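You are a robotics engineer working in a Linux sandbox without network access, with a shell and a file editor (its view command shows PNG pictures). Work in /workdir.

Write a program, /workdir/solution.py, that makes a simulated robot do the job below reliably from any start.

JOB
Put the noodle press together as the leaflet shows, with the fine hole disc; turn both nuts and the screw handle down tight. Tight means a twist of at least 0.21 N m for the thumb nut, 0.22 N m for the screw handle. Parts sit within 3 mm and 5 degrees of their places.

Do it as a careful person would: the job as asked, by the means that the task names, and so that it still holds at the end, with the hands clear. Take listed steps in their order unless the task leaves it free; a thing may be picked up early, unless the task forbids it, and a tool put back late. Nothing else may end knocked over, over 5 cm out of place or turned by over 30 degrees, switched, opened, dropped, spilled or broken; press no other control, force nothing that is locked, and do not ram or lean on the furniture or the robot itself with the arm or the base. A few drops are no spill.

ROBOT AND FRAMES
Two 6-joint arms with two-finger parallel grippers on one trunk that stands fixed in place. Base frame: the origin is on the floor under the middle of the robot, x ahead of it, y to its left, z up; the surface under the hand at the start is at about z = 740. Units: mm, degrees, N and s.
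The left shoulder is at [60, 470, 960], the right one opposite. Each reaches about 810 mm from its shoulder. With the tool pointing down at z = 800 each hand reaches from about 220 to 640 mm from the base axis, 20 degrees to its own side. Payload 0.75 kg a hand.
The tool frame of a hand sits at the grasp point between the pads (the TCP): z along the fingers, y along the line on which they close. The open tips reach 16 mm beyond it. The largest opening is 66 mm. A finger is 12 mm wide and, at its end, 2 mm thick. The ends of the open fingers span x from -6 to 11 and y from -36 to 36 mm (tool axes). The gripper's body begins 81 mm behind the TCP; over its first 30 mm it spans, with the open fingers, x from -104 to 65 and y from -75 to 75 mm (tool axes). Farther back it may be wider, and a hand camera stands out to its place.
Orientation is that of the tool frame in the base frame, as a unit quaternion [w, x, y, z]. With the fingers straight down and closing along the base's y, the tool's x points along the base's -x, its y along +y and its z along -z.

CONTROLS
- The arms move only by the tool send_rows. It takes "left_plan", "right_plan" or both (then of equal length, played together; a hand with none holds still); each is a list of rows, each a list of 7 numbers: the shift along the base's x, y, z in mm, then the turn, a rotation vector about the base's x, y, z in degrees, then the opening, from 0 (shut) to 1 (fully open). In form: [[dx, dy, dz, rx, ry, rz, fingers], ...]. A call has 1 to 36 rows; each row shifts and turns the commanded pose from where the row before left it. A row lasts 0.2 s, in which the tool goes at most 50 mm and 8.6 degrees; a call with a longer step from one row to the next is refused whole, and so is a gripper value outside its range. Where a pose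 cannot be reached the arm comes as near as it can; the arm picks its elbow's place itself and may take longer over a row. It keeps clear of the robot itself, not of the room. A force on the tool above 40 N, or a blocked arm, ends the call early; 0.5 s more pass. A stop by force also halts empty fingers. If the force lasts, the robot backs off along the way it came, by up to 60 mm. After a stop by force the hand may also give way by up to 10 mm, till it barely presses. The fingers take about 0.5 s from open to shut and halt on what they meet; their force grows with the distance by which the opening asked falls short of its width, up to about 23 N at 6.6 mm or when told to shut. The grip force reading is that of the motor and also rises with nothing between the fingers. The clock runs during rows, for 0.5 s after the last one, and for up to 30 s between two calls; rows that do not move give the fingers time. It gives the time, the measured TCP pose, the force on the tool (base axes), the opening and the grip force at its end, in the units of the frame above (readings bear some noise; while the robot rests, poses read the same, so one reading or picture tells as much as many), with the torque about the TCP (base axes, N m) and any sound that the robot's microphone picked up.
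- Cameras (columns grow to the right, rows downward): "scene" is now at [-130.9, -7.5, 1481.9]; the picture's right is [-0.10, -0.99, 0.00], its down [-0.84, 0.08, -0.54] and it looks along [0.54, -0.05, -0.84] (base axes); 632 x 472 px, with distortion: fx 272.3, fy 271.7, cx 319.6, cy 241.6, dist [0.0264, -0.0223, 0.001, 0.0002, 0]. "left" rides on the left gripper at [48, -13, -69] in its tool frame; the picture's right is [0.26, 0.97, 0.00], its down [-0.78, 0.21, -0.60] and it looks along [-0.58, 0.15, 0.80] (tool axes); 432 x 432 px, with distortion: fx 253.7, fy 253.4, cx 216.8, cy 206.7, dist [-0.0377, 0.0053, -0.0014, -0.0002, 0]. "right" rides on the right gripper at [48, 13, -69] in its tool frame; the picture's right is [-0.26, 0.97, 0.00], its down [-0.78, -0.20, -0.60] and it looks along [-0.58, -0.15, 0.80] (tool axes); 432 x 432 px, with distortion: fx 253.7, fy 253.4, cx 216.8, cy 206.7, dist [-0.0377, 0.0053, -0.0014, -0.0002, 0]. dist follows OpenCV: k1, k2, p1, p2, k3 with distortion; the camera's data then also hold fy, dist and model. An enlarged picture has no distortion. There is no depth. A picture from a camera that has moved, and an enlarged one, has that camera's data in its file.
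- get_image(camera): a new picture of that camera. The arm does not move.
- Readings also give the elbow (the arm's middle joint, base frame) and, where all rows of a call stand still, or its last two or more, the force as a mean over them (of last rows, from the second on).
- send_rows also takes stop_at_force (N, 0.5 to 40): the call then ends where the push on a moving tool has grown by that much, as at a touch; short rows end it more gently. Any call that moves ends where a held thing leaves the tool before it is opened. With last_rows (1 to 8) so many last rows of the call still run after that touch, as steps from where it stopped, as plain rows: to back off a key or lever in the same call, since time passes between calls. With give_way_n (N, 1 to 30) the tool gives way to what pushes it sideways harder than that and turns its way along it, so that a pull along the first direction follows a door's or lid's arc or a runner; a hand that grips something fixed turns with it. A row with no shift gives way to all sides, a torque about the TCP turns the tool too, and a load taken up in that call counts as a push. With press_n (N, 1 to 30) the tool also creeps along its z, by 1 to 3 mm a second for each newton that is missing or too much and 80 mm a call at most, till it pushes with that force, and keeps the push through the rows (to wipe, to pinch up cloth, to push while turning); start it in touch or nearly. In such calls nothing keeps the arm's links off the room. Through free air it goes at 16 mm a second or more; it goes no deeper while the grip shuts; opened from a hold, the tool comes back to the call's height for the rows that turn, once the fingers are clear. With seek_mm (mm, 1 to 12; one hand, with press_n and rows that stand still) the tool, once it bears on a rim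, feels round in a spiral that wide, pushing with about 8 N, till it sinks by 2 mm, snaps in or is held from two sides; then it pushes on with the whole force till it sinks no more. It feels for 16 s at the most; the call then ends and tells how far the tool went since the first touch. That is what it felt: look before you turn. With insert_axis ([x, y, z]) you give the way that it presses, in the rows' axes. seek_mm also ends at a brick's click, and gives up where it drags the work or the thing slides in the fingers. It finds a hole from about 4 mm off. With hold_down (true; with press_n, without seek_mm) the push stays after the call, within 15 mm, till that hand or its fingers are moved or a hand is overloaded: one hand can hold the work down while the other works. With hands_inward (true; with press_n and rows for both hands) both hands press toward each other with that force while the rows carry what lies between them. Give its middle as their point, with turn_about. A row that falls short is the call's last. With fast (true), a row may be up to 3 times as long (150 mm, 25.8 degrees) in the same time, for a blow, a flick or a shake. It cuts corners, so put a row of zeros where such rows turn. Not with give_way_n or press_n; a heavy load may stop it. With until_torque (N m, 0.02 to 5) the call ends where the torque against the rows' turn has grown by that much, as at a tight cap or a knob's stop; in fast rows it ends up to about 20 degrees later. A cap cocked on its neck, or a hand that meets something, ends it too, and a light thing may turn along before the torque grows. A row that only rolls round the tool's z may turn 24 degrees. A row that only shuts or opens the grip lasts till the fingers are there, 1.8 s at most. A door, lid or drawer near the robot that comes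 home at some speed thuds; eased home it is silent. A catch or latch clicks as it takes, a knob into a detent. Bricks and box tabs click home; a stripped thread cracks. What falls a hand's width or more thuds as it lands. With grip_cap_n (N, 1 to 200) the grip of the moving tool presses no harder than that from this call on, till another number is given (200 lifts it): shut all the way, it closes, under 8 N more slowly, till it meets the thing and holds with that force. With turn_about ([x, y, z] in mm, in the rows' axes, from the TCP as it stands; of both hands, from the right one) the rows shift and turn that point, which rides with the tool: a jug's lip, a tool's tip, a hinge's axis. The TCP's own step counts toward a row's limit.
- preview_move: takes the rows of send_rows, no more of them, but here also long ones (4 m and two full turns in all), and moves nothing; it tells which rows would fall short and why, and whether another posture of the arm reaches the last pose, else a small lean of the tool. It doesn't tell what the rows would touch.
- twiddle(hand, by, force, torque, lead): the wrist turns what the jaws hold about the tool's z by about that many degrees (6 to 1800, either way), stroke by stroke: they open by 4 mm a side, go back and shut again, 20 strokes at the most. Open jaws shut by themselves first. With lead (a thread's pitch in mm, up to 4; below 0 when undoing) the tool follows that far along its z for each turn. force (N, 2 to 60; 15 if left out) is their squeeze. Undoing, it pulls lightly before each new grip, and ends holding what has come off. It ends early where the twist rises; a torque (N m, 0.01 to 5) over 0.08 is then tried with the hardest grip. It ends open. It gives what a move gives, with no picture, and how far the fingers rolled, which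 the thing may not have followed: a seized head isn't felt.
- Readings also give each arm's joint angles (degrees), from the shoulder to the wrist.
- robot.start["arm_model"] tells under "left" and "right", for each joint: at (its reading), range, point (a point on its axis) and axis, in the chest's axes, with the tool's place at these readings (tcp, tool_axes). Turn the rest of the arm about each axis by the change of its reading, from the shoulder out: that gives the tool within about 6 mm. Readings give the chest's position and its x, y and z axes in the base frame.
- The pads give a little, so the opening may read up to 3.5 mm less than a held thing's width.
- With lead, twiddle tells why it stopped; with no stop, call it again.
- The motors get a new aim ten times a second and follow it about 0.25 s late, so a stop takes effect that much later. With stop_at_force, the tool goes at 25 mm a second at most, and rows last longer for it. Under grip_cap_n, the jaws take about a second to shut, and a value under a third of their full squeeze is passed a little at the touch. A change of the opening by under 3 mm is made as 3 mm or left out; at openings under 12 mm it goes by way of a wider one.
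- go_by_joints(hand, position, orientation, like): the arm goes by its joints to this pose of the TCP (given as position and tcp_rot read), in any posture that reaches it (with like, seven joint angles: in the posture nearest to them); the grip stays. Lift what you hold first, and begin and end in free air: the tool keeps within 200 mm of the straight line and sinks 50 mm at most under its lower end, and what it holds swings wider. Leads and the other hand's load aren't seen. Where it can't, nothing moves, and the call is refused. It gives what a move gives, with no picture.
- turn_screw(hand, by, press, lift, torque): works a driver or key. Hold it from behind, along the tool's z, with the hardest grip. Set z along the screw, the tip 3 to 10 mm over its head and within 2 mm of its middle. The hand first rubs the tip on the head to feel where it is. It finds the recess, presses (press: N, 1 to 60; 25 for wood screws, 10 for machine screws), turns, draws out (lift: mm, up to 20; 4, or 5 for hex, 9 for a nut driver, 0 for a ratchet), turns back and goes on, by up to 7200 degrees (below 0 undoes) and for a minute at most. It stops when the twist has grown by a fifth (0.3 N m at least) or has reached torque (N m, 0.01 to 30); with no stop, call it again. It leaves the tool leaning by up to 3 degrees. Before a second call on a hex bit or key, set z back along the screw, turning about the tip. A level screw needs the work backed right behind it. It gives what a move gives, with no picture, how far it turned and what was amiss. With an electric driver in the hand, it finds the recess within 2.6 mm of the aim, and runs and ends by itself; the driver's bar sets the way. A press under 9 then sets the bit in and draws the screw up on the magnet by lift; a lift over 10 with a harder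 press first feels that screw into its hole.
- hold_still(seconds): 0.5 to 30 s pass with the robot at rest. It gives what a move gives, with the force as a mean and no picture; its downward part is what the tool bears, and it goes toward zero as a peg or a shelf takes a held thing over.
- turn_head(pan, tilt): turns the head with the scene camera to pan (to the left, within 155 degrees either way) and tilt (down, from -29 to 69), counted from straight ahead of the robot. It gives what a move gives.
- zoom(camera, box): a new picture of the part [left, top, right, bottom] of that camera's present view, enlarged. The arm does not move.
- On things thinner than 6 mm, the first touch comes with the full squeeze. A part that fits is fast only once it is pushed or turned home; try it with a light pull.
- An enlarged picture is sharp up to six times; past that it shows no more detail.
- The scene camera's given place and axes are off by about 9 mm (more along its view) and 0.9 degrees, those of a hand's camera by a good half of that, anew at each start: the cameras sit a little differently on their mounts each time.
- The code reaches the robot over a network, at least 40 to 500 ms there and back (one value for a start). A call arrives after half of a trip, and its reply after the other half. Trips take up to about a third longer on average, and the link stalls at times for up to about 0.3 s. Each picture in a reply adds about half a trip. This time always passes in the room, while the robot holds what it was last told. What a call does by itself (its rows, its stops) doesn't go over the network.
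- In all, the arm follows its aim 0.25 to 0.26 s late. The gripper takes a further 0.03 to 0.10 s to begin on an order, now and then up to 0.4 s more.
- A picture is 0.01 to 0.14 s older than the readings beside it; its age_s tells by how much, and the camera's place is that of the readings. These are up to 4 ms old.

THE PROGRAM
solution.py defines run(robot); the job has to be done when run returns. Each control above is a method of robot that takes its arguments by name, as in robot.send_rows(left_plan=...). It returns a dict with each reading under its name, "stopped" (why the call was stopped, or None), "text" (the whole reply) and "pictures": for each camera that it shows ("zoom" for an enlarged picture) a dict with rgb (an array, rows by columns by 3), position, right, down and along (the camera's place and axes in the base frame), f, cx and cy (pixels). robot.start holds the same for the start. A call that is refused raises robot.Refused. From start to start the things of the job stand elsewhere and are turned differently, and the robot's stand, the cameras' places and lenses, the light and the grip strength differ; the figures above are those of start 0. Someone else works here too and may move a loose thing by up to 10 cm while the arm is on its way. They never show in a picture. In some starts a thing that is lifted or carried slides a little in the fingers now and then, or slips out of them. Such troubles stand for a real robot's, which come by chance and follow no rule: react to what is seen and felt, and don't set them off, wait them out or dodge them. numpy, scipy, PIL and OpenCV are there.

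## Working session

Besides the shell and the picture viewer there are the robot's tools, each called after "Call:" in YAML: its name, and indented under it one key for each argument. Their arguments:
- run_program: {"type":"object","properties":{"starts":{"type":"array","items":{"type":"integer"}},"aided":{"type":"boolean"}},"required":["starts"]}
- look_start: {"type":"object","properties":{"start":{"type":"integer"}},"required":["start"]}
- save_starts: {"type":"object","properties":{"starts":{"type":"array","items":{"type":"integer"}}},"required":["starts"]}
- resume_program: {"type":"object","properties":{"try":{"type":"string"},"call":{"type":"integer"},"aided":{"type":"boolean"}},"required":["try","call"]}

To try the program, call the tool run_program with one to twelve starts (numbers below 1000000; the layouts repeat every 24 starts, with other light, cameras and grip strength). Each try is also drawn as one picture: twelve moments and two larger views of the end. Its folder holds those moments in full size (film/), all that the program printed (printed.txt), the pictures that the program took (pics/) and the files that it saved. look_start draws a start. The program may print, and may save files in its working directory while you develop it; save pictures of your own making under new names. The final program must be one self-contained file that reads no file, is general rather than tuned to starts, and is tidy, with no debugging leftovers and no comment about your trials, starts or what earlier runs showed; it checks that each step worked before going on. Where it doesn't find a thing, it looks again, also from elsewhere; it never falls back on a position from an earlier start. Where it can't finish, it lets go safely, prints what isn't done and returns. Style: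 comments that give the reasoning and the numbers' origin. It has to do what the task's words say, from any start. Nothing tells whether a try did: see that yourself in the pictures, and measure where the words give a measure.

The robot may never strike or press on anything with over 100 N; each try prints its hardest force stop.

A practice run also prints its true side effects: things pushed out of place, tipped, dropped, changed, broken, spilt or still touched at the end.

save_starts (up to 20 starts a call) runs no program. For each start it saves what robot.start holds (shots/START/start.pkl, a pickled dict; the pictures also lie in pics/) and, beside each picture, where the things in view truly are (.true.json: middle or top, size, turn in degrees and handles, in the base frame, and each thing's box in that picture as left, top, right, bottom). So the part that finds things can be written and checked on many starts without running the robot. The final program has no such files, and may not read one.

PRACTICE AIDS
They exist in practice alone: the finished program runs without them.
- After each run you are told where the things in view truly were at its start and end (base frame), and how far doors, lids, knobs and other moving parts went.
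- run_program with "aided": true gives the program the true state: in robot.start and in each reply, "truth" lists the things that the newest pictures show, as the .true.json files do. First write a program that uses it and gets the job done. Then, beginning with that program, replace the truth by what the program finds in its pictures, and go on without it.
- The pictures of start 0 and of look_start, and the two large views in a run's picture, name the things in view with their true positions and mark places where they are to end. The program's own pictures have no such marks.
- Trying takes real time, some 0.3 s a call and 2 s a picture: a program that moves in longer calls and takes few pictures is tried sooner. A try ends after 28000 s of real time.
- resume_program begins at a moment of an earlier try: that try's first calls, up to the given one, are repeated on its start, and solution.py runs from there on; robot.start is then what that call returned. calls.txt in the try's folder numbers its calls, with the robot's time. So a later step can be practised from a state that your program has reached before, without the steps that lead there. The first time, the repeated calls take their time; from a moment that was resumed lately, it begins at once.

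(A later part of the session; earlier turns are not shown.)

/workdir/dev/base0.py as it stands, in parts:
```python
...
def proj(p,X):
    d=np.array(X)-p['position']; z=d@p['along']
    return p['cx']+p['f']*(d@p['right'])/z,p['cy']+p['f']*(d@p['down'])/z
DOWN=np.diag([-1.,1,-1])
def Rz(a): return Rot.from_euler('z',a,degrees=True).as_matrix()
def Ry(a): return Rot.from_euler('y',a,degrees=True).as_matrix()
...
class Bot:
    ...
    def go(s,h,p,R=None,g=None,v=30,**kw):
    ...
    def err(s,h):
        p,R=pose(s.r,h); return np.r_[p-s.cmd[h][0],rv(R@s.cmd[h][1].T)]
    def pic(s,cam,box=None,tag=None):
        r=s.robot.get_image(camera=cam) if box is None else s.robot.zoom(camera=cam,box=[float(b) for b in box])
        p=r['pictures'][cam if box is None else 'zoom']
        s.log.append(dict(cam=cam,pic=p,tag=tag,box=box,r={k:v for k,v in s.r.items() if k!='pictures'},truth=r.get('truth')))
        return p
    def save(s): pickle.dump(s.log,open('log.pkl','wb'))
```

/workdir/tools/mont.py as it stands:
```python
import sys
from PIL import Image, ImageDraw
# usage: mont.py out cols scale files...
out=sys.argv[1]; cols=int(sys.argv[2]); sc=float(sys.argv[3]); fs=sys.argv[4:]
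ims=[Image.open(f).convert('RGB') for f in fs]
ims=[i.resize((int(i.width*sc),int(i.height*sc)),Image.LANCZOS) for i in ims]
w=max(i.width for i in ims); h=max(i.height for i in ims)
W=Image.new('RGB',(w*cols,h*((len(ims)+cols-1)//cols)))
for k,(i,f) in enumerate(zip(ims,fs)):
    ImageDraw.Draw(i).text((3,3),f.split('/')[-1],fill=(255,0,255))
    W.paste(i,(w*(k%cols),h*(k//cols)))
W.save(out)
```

```bash
cd /workdir; D=$(ls -d runs/* | tail -1); cat $D/printed.txt | head -85
```

```text
[-1.1  -0.1   3.1  -0.23  0.11  0.23]
axis 0
[ 452.  150. 1020.] [ 450.8  149.2 1023.6] [-0.34  0.    0.23] [-11.9, 9.6, -6.3] [39.3, 31.5, 0.0, 51.1, 0.3, 97.3, 39.4]
[ 454.  150. 1020.] [ 453.   149.3 1023.4] [-0.34  0.    0.23] [-12.5, 9.9, -5.7] [39.1, 32.0, 0.0, 50.3, 0.3, 97.6, 39.3]
[ 456.  150. 1020.] [ 454.2  149.3 1023.8] [-0.34  0.    0.23] [-12.5, 9.9, -5.7] [39.0, 32.2, 0.0, 49.8, 0.3, 97.8, 39.2]
[ 458.  150. 1020.] [ 456.3  149.3 1023.6] [-0.34  0.    0.23] [-12.5, 9.6, -6.4] [38.9, 32.8, 0.0, 48.9, 0.3, 98.2, 39.0]
[ 460.  150. 1020.] [ 458.5  149.2 1024.1] [-0.34  0.    0.23] [-13.3, 9.9, -6.9] [38.7, 33.3, 0.0, 47.9, 0.3, 98.6, 38.9]
[ 462.  150. 1020.] [ 459.9  149.  1023.4] [-0.34  0.11  0.23] [-14.0, 10.0, -5.8] [38.6, 33.7, 0.0, 47.4, 0.3, 98.8, 38.8]
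[ 460.  150. 1020.] [ 460.4  148.6 1023.3] [-0.34  0.    0.23] [3.9, -3.4, 4.2] [38.6, 33.8, 0.0, 47.1, 0.3, 98.9, 38.8]
[ 458.  150. 1020.] [ 460.   149.2 1021.1] [-0.11  0.34  0.23] [6.7, -4.3, 4.8] [38.6, 33.9, 0.0, 47.6, 0.3, 98.7, 38.8]
[ 456.  150. 1020.] [ 459.   149.5 1015.6] [0.23 0.69 0.23] [10.0, -7.0, 4.7] [38.7, 33.9, 0.0, 48.6, 0.3, 98.2, 38.8]
[ 454.  150. 1020.] [ 457.4  148.8 1013.6] [0.34 0.92 0.23] [11.4, -8.3, 4.6] [38.8, 33.8, 0.0, 49.0, 0.3, 98.1, 39.0]
[ 452.  150. 1020.] [ 455.8  149.2 1008.8] [0.69 1.26 0.23] [13.8, -10.8, 5.1] [38.9, 33.8, 0.0, 50.0, 0.3, 97.7, 39.0]
[ 450.  150. 1020.] [ 454.   148.7 1006.3] [0.92 1.49 0.23] [14.2, -10.9, 4.5] [39.1, 33.7, 0.0, 50.7, 0.3, 97.4, 39.2]
[ 448.  150. 1020.] [ 452.3  149.3 1006.8] [0.8  1.49 0.23] [14.9, -10.9, 5.0] [39.1, 33.1, 0.0, 51.5, 0.3, 97.0, 39.3]
[ 446.  150. 1020.] [ 450.   149.  1006.5] [0.92 1.49 0.23] [13.9, -11.5, 4.3] [39.3, 32.7, 0.0, 52.3, 0.3, 96.8, 39.5]
[ 444.  150. 1020.] [ 447.9  148.7 1006.6] [0.8  1.49 0.23] [13.5, -10.8, 3.3] [39.5, 32.3, 0.0, 53.1, 0.3, 96.3, 39.6]
[ 442.  150. 1020.] [ 446.1  149.2 1006.9] [0.8  1.49 0.23] [14.3, -10.8, 3.6] [39.6, 31.8, 0.0, 53.8, 0.3, 96.1, 39.7]
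[ 440.  150. 1020.] [ 444.1  148.7 1006.8] [0.8  1.49 0.23] [12.6, -10.8, 4.4] [39.8, 31.4, 0.0, 54.5, 0.3, 95.8, 39.9]
[ 438.  150. 1020.] [ 441.9  149.2 1007.8] [0.8  1.38 0.23] [13.4, -10.6, 4.0] [39.9, 30.9, 0.0, 55.2, 0.3, 95.6, 40.0]
[ 440.  150. 1020.] [ 441.6  149.3 1007.9] [0.8  1.49 0.23] [-3.0, 2.2, -5.3] [39.9, 30.8, 0.0, 55.3, 0.3, 95.6, 40.0]
[ 442.  150. 1020.] [ 441.7  149.2 1009.5] [0.69 1.38 0.23] [-3.9, 3.1, -4.8] [39.9, 30.8, 0.0, 55.0, 0.3, 95.7, 40.0]
[ 444.  150. 1020.] [ 443.3  149.  1013.4] [0.34 1.03 0.23] [-5.7, 5.5, -5.1] [39.8, 30.8, 0.0, 54.3, 0.3, 96.0, 40.0]
[ 446.  150. 1020.] [ 445.2  149.  1017.6] [0.11 0.57 0.23] [-8.6, 6.6, -5.6] [39.7, 30.8, 0.0, 53.5, 0.3, 96.3, 39.8]
[ 448.  150. 1020.] [ 446.7  149.2 1021.2] [-0.23  0.34  0.23] [-10.8, 9.5, -5.7] [39.5, 30.8, 0.0, 52.8, 0.3, 96.6, 39.7]
[ 450.  150. 1020.] [ 448.7  149.5 1023.9] [-0.34  0.11  0.23] [-12.7, 9.2, -6.6] [39.4, 31.0, 0.0, 51.8, 0.3, 97.0, 39.5]
axis 1
[ 450.  152. 1020.] [ 449.9  150.  1024.1] [-0.34  0.    0.11] [3.1, -4.7, 4.2] [39.2, 31.1, 0.0, 51.8, 0.3, 96.9, 39.4]
[ 450.  154. 1020.] [ 450.6  151.7 1021.9] [-0.34  0.23  0.23] [6.1, -5.0, 4.6] [39.1, 31.1, 0.0, 52.2, 0.4, 96.7, 39.2]
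[ 450.  156. 1020.] [ 450.5  153.2 1019. ] [-0.11  0.34  0.23] [7.2, -6.2, 5.3] [38.9, 31.1, 0.0, 52.7, 0.4, 96.6, 39.1]
[ 450.  158. 1020.] [ 450.5  154.7 1016.4] [0.11 0.69 0.23] [8.3, -7.8, 4.5] [38.8, 31.1, 0.0, 53.2, 0.4, 96.4, 38.9]
[ 450.  160. 1020.] [ 451.7  156.8 1014.2] [0.34 0.92 0.23] [11.0, -9.3, 4.4] [38.5, 31.0, 0.0, 53.7, 0.4, 96.2, 38.7]
[ 450.  162. 1020.] [ 451.3  158.5 1010.4] [0.46 1.26 0.23] [11.3, -9.2, 4.4] [38.4, 31.0, 0.0, 54.4, 0.4, 95.8, 38.6]
[ 450.  160. 1020.] [ 451.3  158.6 1010.4] [0.46 1.26 0.23] [5.6, -4.3, 0.8] [38.4, 31.0, 0.0, 54.5, 0.4, 95.8, 38.6]
[ 450.  158. 1020.] [ 451.2  158.6 1010.7] [0.46 1.26 0.23] [-2.7, 3.4, -4.0] [38.4, 31.0, 0.0, 54.5, 0.4, 95.9, 38.6]
[ 450.  156. 1020.] [ 451.2  157.  1014.3] [0.34 0.92 0.23] [-6.5, 5.1, -5.5] [38.5, 31.0, 0.0, 53.8, 0.4, 96.2, 38.7]
[ 450.  154. 1020.] [ 450.5  154.6 1018.1] [0.   0.57 0.23] [-9.0, 7.3, -5.3] [38.8, 31.0, 0.0, 53.0, 0.4, 96.5, 38.9]
[ 450.  152. 1020.] [ 450.3  153.4 1019.4] [-0.11  0.46  0.11] [-9.4, 7.8, -4.9] [38.9, 31.0, 0.0, 52.8, 0.4, 96.6, 39.0]
[ 450.  150. 1020.] [ 450.2  151.5 1024. ] [-0.46  0.11  0.11] [-12.1, 9.9, -5.6] [39.1, 31.0, 0.0, 51.9, 0.4, 97.0, 39.2]
[ 450.  148. 1020.] [ 450.4  149.5 1023.5] [-0.46  0.11  0.11] [-11.8, 10.1, -6.2] [39.2, 31.4, 0.0, 51.4, 0.4, 97.1, 39.4]
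[ 450.  146. 1020.] [ 449.4  148.  1023.9] [-0.46  0.11  0.11] [-11.1, 10.3, -6.5] [39.5, 31.5, 0.0, 51.1, 0.4, 97.3, 39.6]
[ 450.  144. 1020.] [ 449.8  145.8 1022.9] [-0.46  0.11  0.11] [-12.0, 9.7, -6.3] [39.6, 31.9, 0.0, 50.6, 0.4, 97.4, 39.8]
[ 450.  142. 1020.] [ 450.1  143.7 1022.9] [-0.46  0.11  0.11] [-12.6, 10.2, -5.8] [39.8, 32.4, 0.0, 49.8, 0.4, 97.7, 39.9]
[ 450.  140. 1020.] [ 450.3  141.4 1023. ] [-0.46  0.11  0.11] [-12.4, 10.8, -6.5] [40.0, 32.9, 0.0, 48.9, 0.4, 98.1, 40.1]
[ 450.  138. 1020.] [ 450.4  139.1 1023.5] [-0.46  0.11  0.23] [-11.9, 12.0, -6.2] [40.2, 33.3, 0.0, 48.0, 0.4, 98.5, 40.3]
[ 450.  140. 1020.] [ 450.4  139.  1023.4] [-0.46  0.11  0.11] [3.3, -2.6, 2.2] [40.2, 33.4, 0.0, 47.9, 0.4, 98.5, 40.3]
[ 450.  142. 1020.] [ 450.5  139.2 1022. ] [-0.34  0.11  0.23] [5.5, -5.5, 5.6] [40.1, 33.4, 0.0, 48.2, 0.4, 98.4, 40.3]
[ 450.  144. 1020.] [ 450.6  141.1 1017.1] [0.   0.57 0.23] [5.8, -5.6, 3.2] [40.0, 33.4, 0.0, 49.2, 0.4, 98.0, 40.1]
[ 450.  146. 1020.] [ 451.   142.6 1014.6] [0.23 0.8  0.23] [9.7, -8.6, 3.7] [39.8, 33.4, 0.0, 49.6, 0.4, 97.8, 39.9]
[ 450.  148. 1020.] [ 451.5  144.5 1012.4] [0.34 1.03 0.11] [10.7, -8.2, 3.8] [39.6, 33.4, 0.0, 50.1, 0.4, 97.6, 39.7]
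[ 450.  150. 1020.] [ 451.6  146.3 1008.9] [0.57 1.26 0.23] [12.5, -11.4, 4.7] [39.4, 33.3, 0.0, 50.8, 0.4, 97.3, 39.6]
axis 2
[ 450.  150. 1022.] [ 451.2  147.  1008.9] [0.69 1.38 0.23] [2.5, -2.5, -2.2] [39.4, 33.3, 0.0, 50.8, 0.4, 97.5, 39.5]
[ 450.  150. 1024.] [ 451.3  147.7 1009.2] [0.8  1.49 0.23] [2.8, -2.6, -2.8] [39.3, 33.3, 0.0, 50.8, 0.4, 97.6, 39.5]
[ 450.  150. 1026.] [ 450.9  148.4 1012.2] [0.92 1.6  0.23] [-3.6, 2.7, -5.6] [39.3, 33.3, 0.0, 50.3, 0.4, 98.2, 39.5]
[ 450.  150. 1028.] [ 450.7  148.3 1015.5] [0.8  1.49 0.23] [-3.3, 3.7, -5.5] [39.3, 33.2, 0.0, 49.7, 0.4, 98.8, 39.5]
[ 450.  150. 1030.] [ 450.7  148.7 1018.8] [0.69 1.38 0.23] [-4.0, 3.7, -5.7] [39.3, 33.2, 0.0, 49.1, 0.4, 99.3, 39.5]
[ 450.  150. 1032.] [ 450.5  148.3 1021.7] [0.57 1.26 0.23] [-4.4, 3.8, -6.1] [39.3, 33.2, 0.0, 48.6, 0.4, 99.7, 39.5]
[ 450.  150. 1030.] [ 450.9  148.  1022. ] [0.46 1.26 0.23] [4.0, -3.7, 0.7] [39.3, 33.2, 0.0, 48.5, 0.4, 99.6, 39.5]
[ 450.  150. 1028.] [ 451.8  147.7 1019.9] [0.46 1.15 0.23] [10.6, -8.7, 5.5] [39.3, 33.2, 0.0, 48.9, 0.4, 99.0, 39.5]
[ 450.  150. 1026.] [ 452.   147.6 1018.2] [0.34 1.03 0.23] [10.9, -9.4, 5.0] [39.3, 33.1, 0.0, 49.3, 0.4, 98.7, 39.5]
[ 450.  150. 1024.] [ 452.1  147.4 1015.8] [0.46 1.15 0.23] [12.2, -9.3, 4.7] [39.3, 33.1, 0.0, 49.8, 0.4, 98.1, 39.5]
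[ 450.  150. 1022.] [ 452.   147.2 1014.2] [0.46 1.15 0.23] [10.3, -8.9, 4.5] [39.3, 33.1, 0.0, 50.2, 0.4, 97.8, 39.5]
[ 450.  150. 1020.] [ 451.8  147.6 1010.4] [0.57 1.26 0.23] [12.0, -10.2, 4.4] [39.3, 33.1, 0.0, 50.9, 0.4, 97.3, 39.5]
[ 450.  150. 1018.] [ 451.6  147.9 1006.5] [0.69 1.38 0.23] [13.2, -9.9, 4.3] [39.3, 33.1, 0.0, 51.7, 0.4, 96.7, 39.5]
[ 450.  150. 1016.] [ 452.   147.6 1006. ] [0.57 1.26 0.23] [12.5, -9.6, 3.5] [39.3, 33.0, 0.0, 51.9, 0.4, 96.5, 39.5]
[ 450.  150. 1014.] [ 452.2  147.4 1003.9] [0.57 1.26 0.23] [12.9, -9.5, 4.1] [39.3, 33.0, 0.0, 52.3, 0.4, 96.1, 39.5]
[ 450.  150. 1012.] [ 451.6  148.  1000.1] [0.69 1.38 0.23] [13.1, -11.2, 3.0] [39.3, 33.0, 0.0, 53.1, 0.4, 95.5, 39.5]
[ 450.  150. 1010.] [451.8 147.9 998.3] [0.69 1.38 0.23] [13.6, -11.1, 4.5] [39.3, 33.0, 0.0, 53.5, 0.4, 95.1, 39.5]
[ 450.  150. 1008.] [451.9 148.  996.4] [0.69 1.38 0.23] [13.0, -10.7, 3.1] [39.3, 32.9, 0.0, 53.9, 0.4, 94.7, 39.5]
[ 450.  150. 1010.] [451.8 148.  996.5] [0.69 1.38 0.23] [7.3, -5.8, 0.8] [39.3, 32.9, 0.0, 53.9, 0.4, 94.7, 39.5]
[ 450.  150. 1012.] [450.7 149.2 996.9] [0.92 1.72 0.23] [-0.7, 0.0, -4.1] [39.3, 32.9, 0.0, 53.9, 0.4, 95.1, 39.5]
[ 450.  150. 1014.] [450.5 149.  999.7] [0.92 1.6  0.23] [-3.5, 2.3, -4.8] [39.3, 32.8, 0.0, 53.4, 0.4, 95.6, 39.5]
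[ 450.  150. 1016.] [ 450.7  148.9 1002.8] [0.8  1.49 0.23] [-3.5, 3.6, -5.8] [39.3, 32.8, 0.0, 52.9, 0.4, 96.0, 39.5]
[ 450.  150. 1018.] [ 450.5  149.1 1004.1] [0.8  1.6  0.23] [-3.5, 2.6, -4.5] [39.3, 32.8, 0.0, 52.6, 0.4, 96.4, 39.5]
[ 450.  150. 1020.] [ 450.6  149.1 1007.9] [0.69 1.49 0.23] [-4.5, 2.7, -4.6] [39.3, 32.8, 0.0, 51.9, 0.4, 96.9, 39.5]
hold [  1.    -1.3  -10.5    0.57   1.26   0.23]
hold [ 0.9  -1.3  -9.6   0.46  1.15  0.23]
hold [ 1.3  -1.2  -8.9   0.46  1.03  0.23]
time: 74.3
left_position: [451.3, 148.8, 1011.1]
left_tcp_rot: [-0.009, -0.002, 1.0, 0.004]
left_ft_force: [-1.0, 0.2, -2.4]
left_mean force: [-0.87, 0.51, -2.55]
left_torque: [-0.03, -0.08, 0.0]
```

```bash
cd /workdir; cat dev/base0.py - > solution.py <<'E'
def T(b,name): return [t for t in b.r['truth'] if t['name']==name][0]
def run(robot):
    b=Bot(robot); h='right'
    b.go('left',[300,450,1050]); b.go('right',[300,-400,1050])
    f=T(b,'press frame'); c=np.array(f['centre']); a=np.radians(f['yaw']); u=np.array([np.cos(a),np.sin(a),0])
    print(c,u)
    post=c+78*u; post[2]=950
    print(post)
    b.go(h,post+[0,0,60],Rz(30)@DOWN); print(b.err(h)); b.pic(h)
    b.go(h,post+[0,0,-25],v=15); print(b.err(h)); b.pic(h)
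    b.go(h,b.cmd[h][0],g=0); print(b.r['right_opening'],b.r['right_ft_force']); b.pic(h)
    for i in range(8):
        b.go(h,b.cmd[h][0]+[-3,-12,0],v=4); print(b.err(h),b.r['right_opening'],b.r['right_ft_force'],T(b,'press frame'))
    b.go(h,b.cmd[h][0],g=1)
    b.go(h,b.cmd[h][0]+[0,0,80]);b.pic('scene')
E
```

```text
(no output)
```

Call:
run_program:
  starts: [0]
  aided: true

```text
start 0: the program ran to its end; ended at 25 s after 19 calls; force stops 0; side effects: none; picture: runs/005_start0/film.png
truly, at the start (base frame, mm): press frame middle [466.0, -44.0, 850.0], turned -123.0 degrees; catch dish middle [427.0, 390.0, 748.0], turned -143.0 degrees; fine hole disc middle [300.0, 240.0, 753.0], turned -90.0 degrees; press barrel middle [298.0, 62.0, 770.0], turned 52.0 degrees; press piston middle [324.0, -210.0, 777.0], turned 111.0 degrees; cross bar middle [456.0, -425.0, 751.0], turned -172.0 degrees; thumb nut middle [421.0, -228.0, 748.0], turned 3.0 degrees; thumb nut middle [317.0, -88.0, 748.0], turned -164.0 degrees; screw handle middle [289.0, -315.0, 752.0], turned 161.0 degrees; star disc middle [300.0, 140.0, 753.0], turned -90.0 degrees
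truly, at the end (base frame, mm): press frame middle [452.0, -45.0, 850.0], turned -115.0 degrees; catch dish middle [427.0, 390.0, 748.0], turned -143.0 degrees; fine hole disc middle [300.0, 240.0, 753.0], turned -90.0 degrees; press barrel middle [298.0, 62.0, 770.0], turned 52.0 degrees; press piston middle [324.0, -210.0, 777.0], turned 111.0 degrees; cross bar middle [456.0, -425.0, 751.0], turned -172.0 degrees; thumb nut middle [421.0, -228.0, 748.0], turned 3.0 degrees; thumb nut middle [317.0, -88.0, 748.0], turned -164.0 degrees; screw handle middle [289.0, -315.0, 752.0], turned 161.0 degrees; noodle press leaflet middle [743.0, -51.0, 873.0], turned -91.0 degrees; star disc middle [300.0, 140.0, 753.0], turned -90.0 degrees
[466. -44. 850.] [-0.54 -0.84  0.  ]
[ 423.52 -109.42  950.  ]
[-1.02 -2.88 -1.5   0.16  0.28 -0.34]
[-0.62 -1.48  3.3   0.44  0.12 -0.2 ]
13.7 [-0.1, -2.7, 5.7]
[ 1.88  7.32  1.2   1.32 -0.95 -0.09] 13.7 [16.8, 18.3, 8.0] {'name': 'press frame', 'centre': [466.0, -45.0, 851.0], 'size': [190.0, 130.0, 220.0], 'yaw': -123.0, 'tilt': 1, 'foot_top_z': [740.0, 962.0]}
[-1.42 10.12  1.5   1.6  -0.64  0.27] 14.0 [14.4, 18.2, 6.9] {'name': 'press frame', 'centre': [462.0, -50.0, 856.0], 'size': [190.0, 130.0, 220.0], 'yaw': -123.0, 'tilt': 4, 'foot_top_z': [740.0, 972.0]}
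[-5.42 13.02 -0.1   1.64  0.08  0.85] 11.9 [11.3, 19.6, 6.1] {'name': 'press frame', 'centre': [457.0, -54.0, 859.0], 'size': [190.0, 130.0, 220.0], 'yaw': -121.0, 'tilt': 6, 'foot_top_z': [739.0, 978.0]}
STOPPED stopped in row 4 (right hand): the held thing left the tool; the commanded pose is now the measured one
[ -2.72   0.82 -10.1   -0.27   1.     0.02] 0.0 [-0.1, -0.9, 1.3] {'name': 'press frame', 'centre': [452.0, -45.0, 850.0], 'size': [190.0, 130.0, 220.0], 'yaw': -115.0, 'tilt': 0, 'foot_top_z': [740.0, 960.0]}
[ -4.62   2.12 -19.5   -1.09   1.84   0.02] 0.0 [7.9, 6.7, -0.6] {'name': 'press frame', 'centre': [452.0, -45.0, 850.0], 'size': [190.0, 130.0, 220.0], 'yaw': -115.0, 'tilt': 0, 'foot_top_z': [740.0, 960.0]}
[ -3.62   1.82 -18.5   -0.98   1.87   0.02] 0.0 [7.9, 6.3, -0.2] {'name': 'press frame', 'centre': [452.0, -45.0, 850.0], 'size': [190.0, 130.0, 220.0], 'yaw': -115.0, 'tilt': 0, 'foot_top_z': [740.0, 960.0]}
[ -3.62   2.12 -17.7   -0.98   1.87   0.02] 0.0 [6.9, 5.5, 0.4] {'name': 'press frame', 'centre': [452.0, -45.0, 850.0], 'size': [190.0, 130.0, 220.0], 'yaw': -115.0, 'tilt': 0, 'foot_top_z': [740.0, 960.0]}
[ -4.32   2.62 -17.3   -0.95   1.76   0.02] 0.0 [7.8, 6.5, -0.8] {'name': 'press frame', 'centre': [452.0, -45.0, 850.0], 'size': [190.0, 130.0, 220.0], 'yaw': -115.0, 'tilt': 0, 'foot_top_z': [740.0, 960.0]}
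```

```bash
cd /workdir; D=$(ls -d runs/* | tail -1); cat $D/printed.txt | head -85; cp $D/film.png /tmp/a.png
```

```text
[466. -44. 850.] [-0.54 -0.84  0.  ]
[ 423.52 -109.42  950.  ]
[-1.02 -2.88 -1.5   0.16  0.28 -0.34]
[-0.62 -1.48  3.3   0.44  0.12 -0.2 ]
13.7 [-0.1, -2.7, 5.7]
[ 1.88  7.32  1.2   1.32 -0.95 -0.09] 13.7 [16.8, 18.3, 8.0] {'name': 'press frame', 'centre': [466.0, -45.0, 851.0], 'size': [190.0, 130.0, 220.0], 'yaw': -123.0, 'tilt': 1, 'foot_top_z': [740.0, 962.0]}
[-1.42 10.12  1.5   1.6  -0.64  0.27] 14.0 [14.4, 18.2, 6.9] {'name': 'press frame', 'centre': [462.0, -50.0, 856.0], 'size': [190.0, 130.0, 220.0], 'yaw': -123.0, 'tilt': 4, 'foot_top_z': [740.0, 972.0]}
[-5.42 13.02 -0.1   1.64  0.08  0.85] 11.9 [11.3, 19.6, 6.1] {'name': 'press frame', 'centre': [457.0, -54.0, 859.0], 'size': [190.0, 130.0, 220.0], 'yaw': -121.0, 'tilt': 6, 'foot_top_z': [739.0, 978.0]}
STOPPED stopped in row 4 (right hand): the held thing left the tool; the commanded pose is now the measured one
[ -2.72   0.82 -10.1   -0.27   1.     0.02] 0.0 [-0.1, -0.9, 1.3] {'name': 'press frame', 'centre': [452.0, -45.0, 850.0], 'size': [190.0, 130.0, 220.0], 'yaw': -115.0, 'tilt': 0, 'foot_top_z': [740.0, 960.0]}
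[ -4.62   2.12 -19.5   -1.09   1.84   0.02] 0.0 [7.9, 6.7, -0.6] {'name': 'press frame', 'centre': [452.0, -45.0, 850.0], 'size': [190.0, 130.0, 220.0], 'yaw': -115.0, 'tilt': 0, 'foot_top_z': [740.0, 960.0]}
[ -3.62   1.82 -18.5   -0.98   1.87   0.02] 0.0 [7.9, 6.3, -0.2] {'name': 'press frame', 'centre': [452.0, -45.0, 850.0], 'size': [190.0, 130.0, 220.0], 'yaw': -115.0, 'tilt': 0, 'foot_top_z': [740.0, 960.0]}
[ -3.62   2.12 -17.7   -0.98   1.87   0.02] 0.0 [6.9, 5.5, 0.4] {'name': 'press frame', 'centre': [452.0, -45.0, 850.0], 'size': [190.0, 130.0, 220.0], 'yaw': -115.0, 'tilt': 0, 'foot_top_z': [740.0, 960.0]}
[ -4.32   2.62 -17.3   -0.95   1.76   0.02] 0.0 [7.8, 6.5, -0.8] {'name': 'press frame', 'centre': [452.0, -45.0, 850.0], 'size': [190.0, 130.0, 220.0], 'yaw': -115.0, 'tilt': 0, 'foot_top_z': [740.0, 960.0]}
```

View /tmp/a.png

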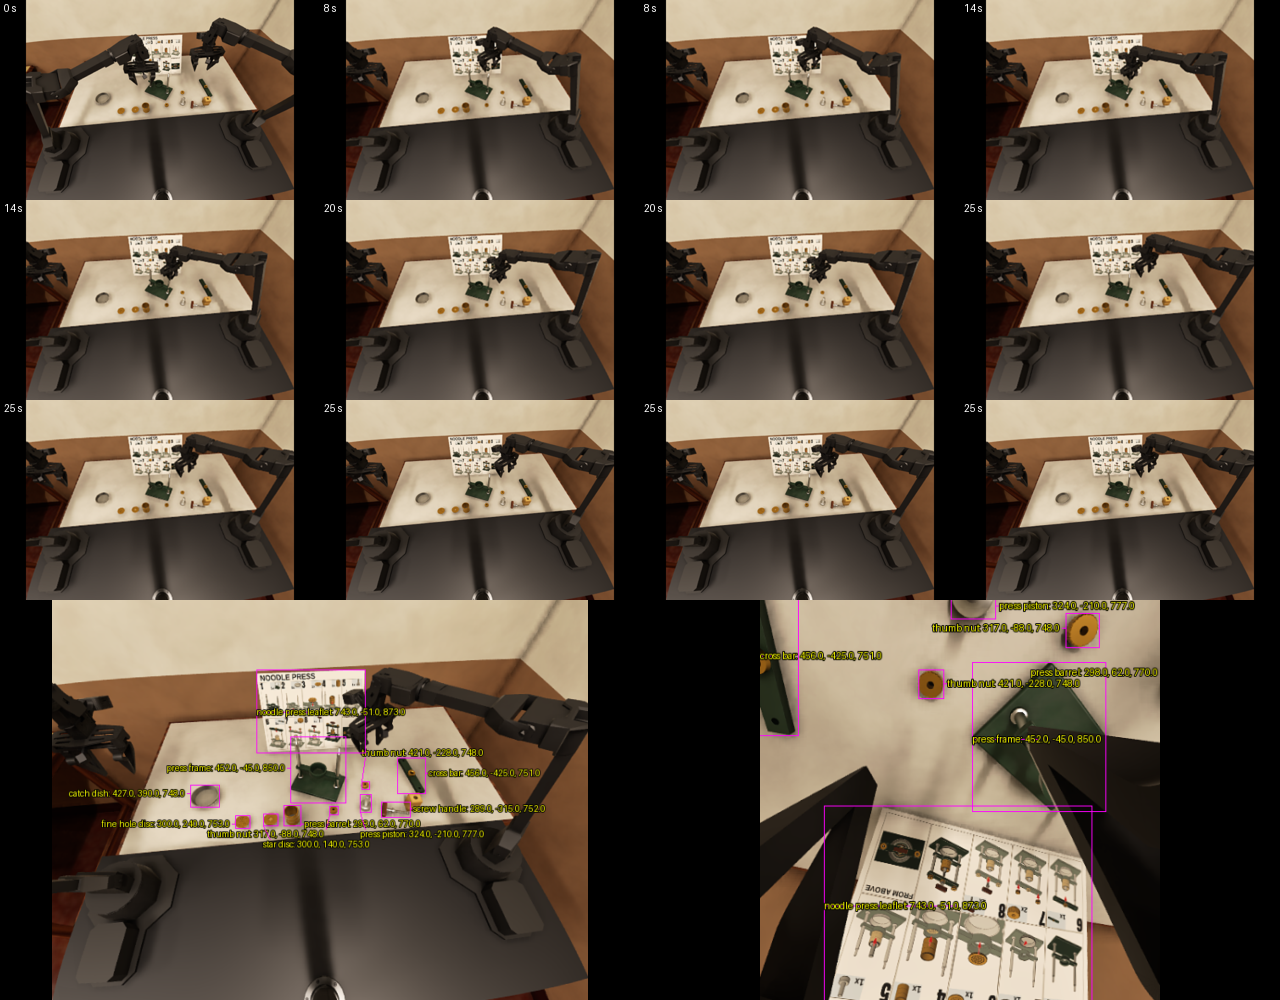

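```bash
cd /workdir; cat dev/base0.py - > solution.py <<'E'
SH={'left':np.array([60,470,960.]),'right':np.array([60,-470,960.])}
def box_at(p,X,rad,W,H):
    u,v=proj(p,X); z=(np.array(X)-p['position'])@p['along']; s=max(p['f']*rad/z*1.15,H/12)
    a=s*W/H
    u=np.clip(u,a,W-a); v=np.clip(v,s,H-s)
    return [u-a,v-s,u+a,v+s]
def run(robot):
    b=Bot(robot)
    b.go('left',[200,650,1080],Rz(50)@DOWN); b.go('right',[200,-650,1080],Rz(-50)@DOWN)
    robot.turn_head(pan=0,tilt=50)
    sc=b.pic('scene',tag='full'); truth=b.log[-1]['truth']
    for t in truth:
        if 'leaflet' in t['name']: continue
        b.pic('scene',box_at(sc,t['centre'],max(t['size'])*.6,632,472),t['name'])
    for t in truth:
        if 'leaflet' in t['name'] or 'star' in t['name']: continue
        c=np.array(t['centre']); h=min(SH,key=lambda h:np.linalg.norm(SH[h]-c)); d=c-SH[h]; az=np.degrees(np.arctan2(d[1],d[0]))
        rad=np.hypot(*d[:2])
        if rad>640: continue
        big=max(t['size'])>150
        for yaw,tilt in ((-50,0),(45,0),(0,25)):
            R=Rz(az+yaw)@Ry(-tilt)@DOWN
            dist=(260 if big else 150)
            cam=c+Rz(az+yaw)@Ry(-tilt-22)@np.array([0,0,dist])
            if t['name']=='press frame': cam[2]+=30
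            p=cam-R@np.array([48,0,-69])
            b.go(h,[*b.cmd[h][0][:2],1010]); b.go(h,[*(SH[h][:2]+(p-SH[h])[:2]*min(1,500/np.linalg.norm((p-SH[h])[:2]))),1010],R); b.go(h,p,R)
            b.r=robot.hold_still(seconds=1)
            w=b.pic(h,tag='full')
            b.pic(h,box_at(w,c,min(max(t['size'])*.75,100),432,432),t['name'])
        b.go(h,[*(SH[h][:2]+(p-SH[h])[:2]*min(1,500/np.linalg.norm((p-SH[h])[:2]))),1010])
        b.go(h,[300,SH[h][1]*.9,1050],DOWN)
    b.save()
E
```

```text
(no output)
```

Call:
run_program:
  starts: [1,7]
  aided: true

```text
start 1: the program ran to its end; ended at 296 s after 193 calls; force stops 1, the hardest at 52 N; side effects: none; picture: runs/006_start1/film.png
truly, at the start (base frame, mm): press frame middle [390.0, 58.0, 850.0], turned 7.0 degrees; catch dish middle [620.0, 393.0, 748.0], turned -11.0 degrees; fine hole disc middle [354.0, 294.0, 753.0], turned -82.0 degrees; press barrel middle [558.0, 169.0, 770.0], turned -99.0 degrees; press piston middle [359.0, -69.0, 777.0], turned 86.0 degrees; cross bar middle [398.0, -306.0, 751.0], turned 117.0 degrees; thumb nut middle [553.0, -223.0, 748.0], turned -153.0 degrees; thumb nut middle [489.0, -177.0, 748.0], turned 157.0 degrees; screw handle middle [536.0, -85.0, 752.0], turned -69.0 degrees; star disc middle [350.0, 190.0, 753.0], turned -90.0 degrees
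truly, at the end (base frame, mm): press frame middle [390.0, 58.0, 850.0], turned 7.0 degrees; catch dish middle [620.0, 393.0, 748.0], turned -11.0 degrees; fine hole disc middle [354.0, 294.0, 753.0], turned -82.0 degrees; press barrel middle [558.0, 169.0, 770.0], turned -99.0 degrees; press piston middle [359.0, -69.0, 777.0], turned 86.0 degrees; cross bar middle [398.0, -306.0, 751.0], turned 117.0 degrees; thumb nut middle [553.0, -223.0, 748.0], turned -153.0 degrees; thumb nut middle [500.0, -156.0, 748.0], turned 169.0 degrees; screw handle middle [536.0, -85.0, 752.0], turned -69.0 degrees; star disc middle [350.0, 190.0, 753.0], turned -90.0 degrees
STOPPED stopped in row 7 (right hand): the force on the tool passed its limit at 52 N (the readings are from after the stop); the commanded pose is now the measured one

start 7: the program ran to its end; ended at 266 s after 193 calls; force stops 3, the hardest at 77 N; side effects: none; picture: runs/006_start7/film.png
truly, at the start (base frame, mm): press frame middle [366.0, -89.0, 850.0], turned -173.0 degrees; catch dish middle [463.0, 290.0, 748.0], turned 50.0 degrees; fine hole disc middle [300.0, 240.0, 753.0], turned -90.0 degrees; press barrel middle [402.0, 42.0, 770.0], turned 158.0 degrees; press piston middle [296.0, -452.0, 777.0], turned 172.0 degrees; cross bar middle [437.0, -454.0, 751.0], turned -44.0 degrees; thumb nut middle [566.0, -155.0, 748.0], turned 167.0 degrees; thumb nut middle [368.0, -301.0, 748.0], turned -25.0 degrees; screw handle middle [511.0, -291.0, 752.0], turned 34.0 degrees; star disc middle [300.0, 140.0, 753.0], turned -90.0 degrees; noodle press leaflet middle [723.0, -64.0, 873.0], turned -92.0 degrees
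truly, at the end (base frame, mm): press frame middle [366.0, -89.0, 850.0], turned -173.0 degrees; catch dish middle [463.0, 290.0, 748.0], turned 50.0 degrees; fine hole disc middle [300.0, 240.0, 753.0], turned -90.0 degrees; press barrel middle [402.0, 42.0, 770.0], turned 158.0 degrees; press piston middle [296.0, -452.0, 777.0], turned 172.0 degrees; cross bar middle [437.0, -454.0, 751.0], turned -44.0 degrees; thumb nut middle [566.0, -155.0, 748.0], turned 167.0 degrees; thumb nut middle [368.0, -301.0, 748.0], turned -25.0 degrees; screw handle middle [511.0, -291.0, 752.0], turned 34.0 degrees; star disc middle [300.0, 140.0, 753.0], turned -90.0 degrees
STOPPED stopped in row 8 (right hand): the force on the tool passed its limit at 48 N (the readings are from after the stop); the commanded pose is now the measured one
STOPPED stopped in row 8 (right hand): the force on the tool passed its limit at 40 N (the readings are from after the stop); the commanded pose is now the measured one
STOPPED stopped in row 7 (right hand): the force on the tool passed its limit at 77 N (the readings are from after the stop); the commanded pose is now the measured one
```

```bash
cd /workdir; ls runs; D=$(ls -d runs/* | tail -1); cat $D/printed.txt | head; python3 tools/mont.py /tmp/a.png 6 .75 $(ls $D/pics/*zoom.png | tail -n +11)
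```

```text
002_start4
003_start4
004_start4
005_start0
006_start1
006_start7
STOPPED stopped in row 8 (right hand): the force on the tool passed its limit at 48 N (the readings are from after the stop); the commanded pose is now the measured one
STOPPED stopped in row 8 (right hand): the force on the tool passed its limit at 40 N (the readings are from after the stop); the commanded pose is now the measured one
STOPPED stopped in row 7 (right hand): the force on the tool passed its limit at 77 N (the readings are from after the stop); the commanded pose is now the measured one
```

View /tmp/a.png

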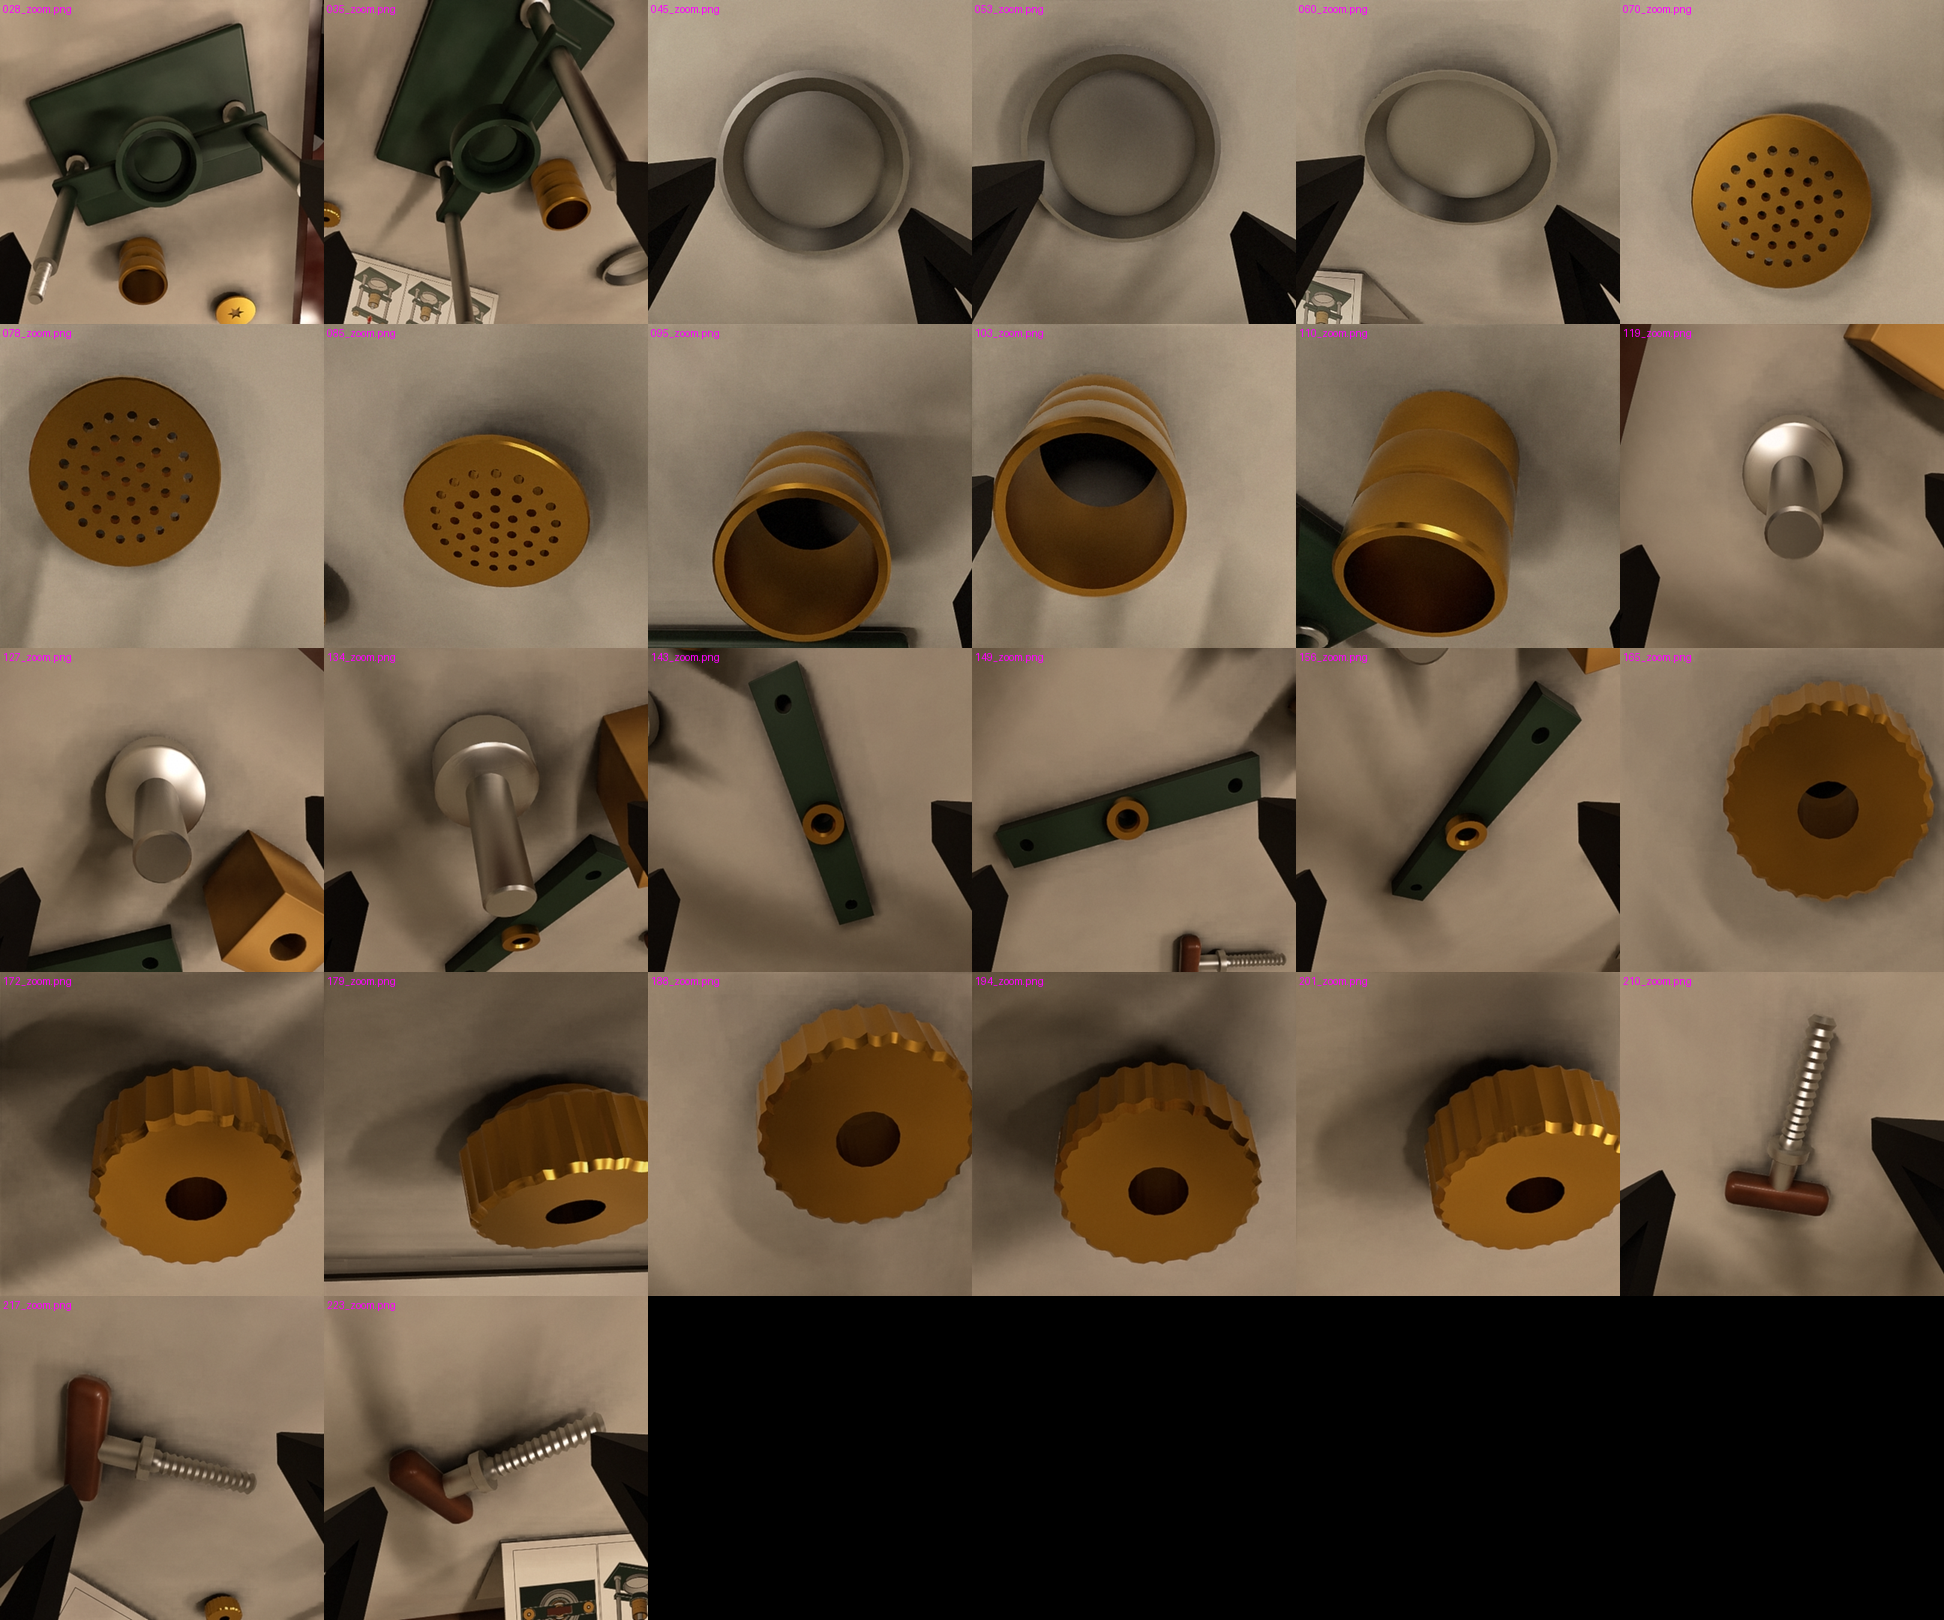

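```bash
cd /workdir; python3 - <<'E'
import pickle,numpy as np
for s in ('006_start1','006_start7'):
    L=pickle.load(open(f'runs/{s}/log.pkl','rb'))
    for e in L:
        if e['cam']=='right' and e['tag']!='full': print(s,e['tag'],e['r']['time'],e['r']['right_position'],e['r']['right_joint angles'])
E
cp runs/006_start7/film.png /tmp/a.png
```

```text
006_start1 press piston 148.1 [347.6, -72.7, 852.6] [54.1, 33.7, 0.0, 80.8, 0.0, 65.1, 50.9]
006_start1 press piston 157.6 [357.0, -80.2, 850.0] [52.3, 34.4, 0.0, 80.0, 1.0, 66.1, -46.3]
006_start1 press piston 166.3 [333.7, -100.0, 844.9] [53.1, 18.6, 0.0, 113.2, 2.4, 23.2, -2.3]
006_start1 cross bar 177.9 [352.2, -286.9, 931.2] [32.1, 2.0, 0.0, 113.0, 0.0, 64.2, 56.0]
006_start1 cross bar 186.3 [379.7, -354.4, 929.9] [19.4, 2.1, 0.0, 113.1, 0.9, 65.3, -51.7]
006_start1 cross bar 194.1 [290.5, -358.4, 891.8] [24.8, -23.4, 0.0, 151.9, 3.0, 26.2, -3.8]
006_start1 thumb nut 206.1 [539.7, -222.9, 815.1] [27.3, 47.0, 0.0, 63.8, 0.0, 69.6, 50.4]
006_start1 thumb nut 216.3 [541.6, -234.8, 818.0] [25.7, 47.0, 0.0, 63.2, 0.9, 71.4, -46.4]
006_start1 thumb nut 225.2 [517.3, -242.1, 814.1] [26.1, 29.6, 0.0, 101.3, 2.3, 24.3, -2.7]
006_start1 thumb nut 238.9 [476.7, -175.9, 822.7] [35.2, 39.6, 0.0, 76.2, 0.1, 63.4, 50.4]
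006_start1 thumb nut 248.8 [485.0, -187.3, 823.6] [33.3, 40.4, 0.0, 74.5, 0.8, 65.6, -46.5]
006_start1 thumb nut 257.6 [455.8, -198.6, 814.2] [34.0, 25.3, 0.0, 109.3, 3.2, 20.5, -3.8]
006_start1 screw handle 271.6 [522.7, -86.7, 819.1] [39.6, 69.1, 0.0, 19.4, 0.1, 91.6, 50.4]
006_start1 screw handle 280.8 [495.2, -128.1, 757.6] [37.8, 55.7, 0.0, 58.4, 1.1, 66.5, -44.6]
006_start1 screw handle 290.0 [472.3, -141.6, 770.9] [38.5, 36.9, 0.0, 99.2, 0.4, 16.8, 0.9]
006_start7 press frame 20.1 [316.3, -91.0, 1049.2] [56.1, 19.9, 0.0, 65.0, -0.4, 95.0, 55.0]
006_start7 press frame 27.3 [369.3, -138.4, 1048.3] [46.7, 19.7, 0.0, 65.4, 0.7, 95.7, -49.7]
006_start7 press frame 33.3 [291.1, -180.3, 1005.3] [51.1, -11.1, 0.0, 116.1, 0.7, 51.3, -0.7]
006_start7 press piston 133.4 [290.3, -445.5, 853.2] [6.1, -8.0, 0.0, 143.1, 0.0, 44.2, 51.6]
006_start7 press piston 142.2 [289.7, -458.4, 852.5] [2.3, -7.8, 0.0, 143.0, 1.0, 44.8, -47.6]
006_start7 press piston 150.0 [258.9, -454.1, 841.0] [3.7, -24.9, 0.0, 166.8, 4.1, 12.3, -4.8]
006_start7 cross bar 159.5 [403.4, -417.6, 928.6] [8.9, 2.8, 0.0, 112.5, -0.3, 64.1, 56.3]
006_start7 cross bar 167.1 [401.8, -490.0, 925.5] [-3.8, 2.6, 0.0, 113.5, 0.8, 64.0, -51.8]
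006_start7 cross bar 174.0 [317.4, -460.3, 891.6] [1.7, -23.0, 0.0, 151.7, 1.4, 25.9, -2.2]
006_start7 thumb nut 185.1 [554.6, -152.6, 813.4] [32.8, 60.7, 0.0, 37.3, -0.2, 82.1, 50.7]
006_start7 thumb nut 194.0 [552.1, -169.8, 756.8] [31.2, 61.3, 0.0, 47.2, 0.6, 71.5, -44.8]
006_start7 thumb nut 202.7 [518.7, -184.6, 761.5] [31.9, 40.3, 0.0, 93.5, -0.4, 21.2, 1.6]
006_start7 thumb nut 214.3 [349.4, -307.3, 781.6] [30.0, 19.0, 0.0, 125.0, -1.8, 35.5, 53.7]
006_start7 thumb nut 223.5 [353.6, -316.9, 782.8] [27.1, 18.5, 0.0, 125.5, 1.2, 35.1, -46.2]
006_start7 thumb nut 232.2 [325.7, -324.1, 801.8] [28.8, 5.6, 0.0, 150.0, 0.7, -2.6, -0.6]
006_start7 screw handle 243.4 [494.1, -288.5, 822.8] [23.5, 32.3, 0.0, 89.9, -2.2, 56.2, 53.2]
006_start7 screw handle 252.6 [498.5, -301.9, 818.4] [20.0, 32.8, 0.0, 89.9, 2.6, 56.1, -47.5]
006_start7 screw handle 260.8 [465.4, -308.4, 809.2] [21.6, 19.9, 0.0, 121.9, 1.9, 10.6, -1.7]
```

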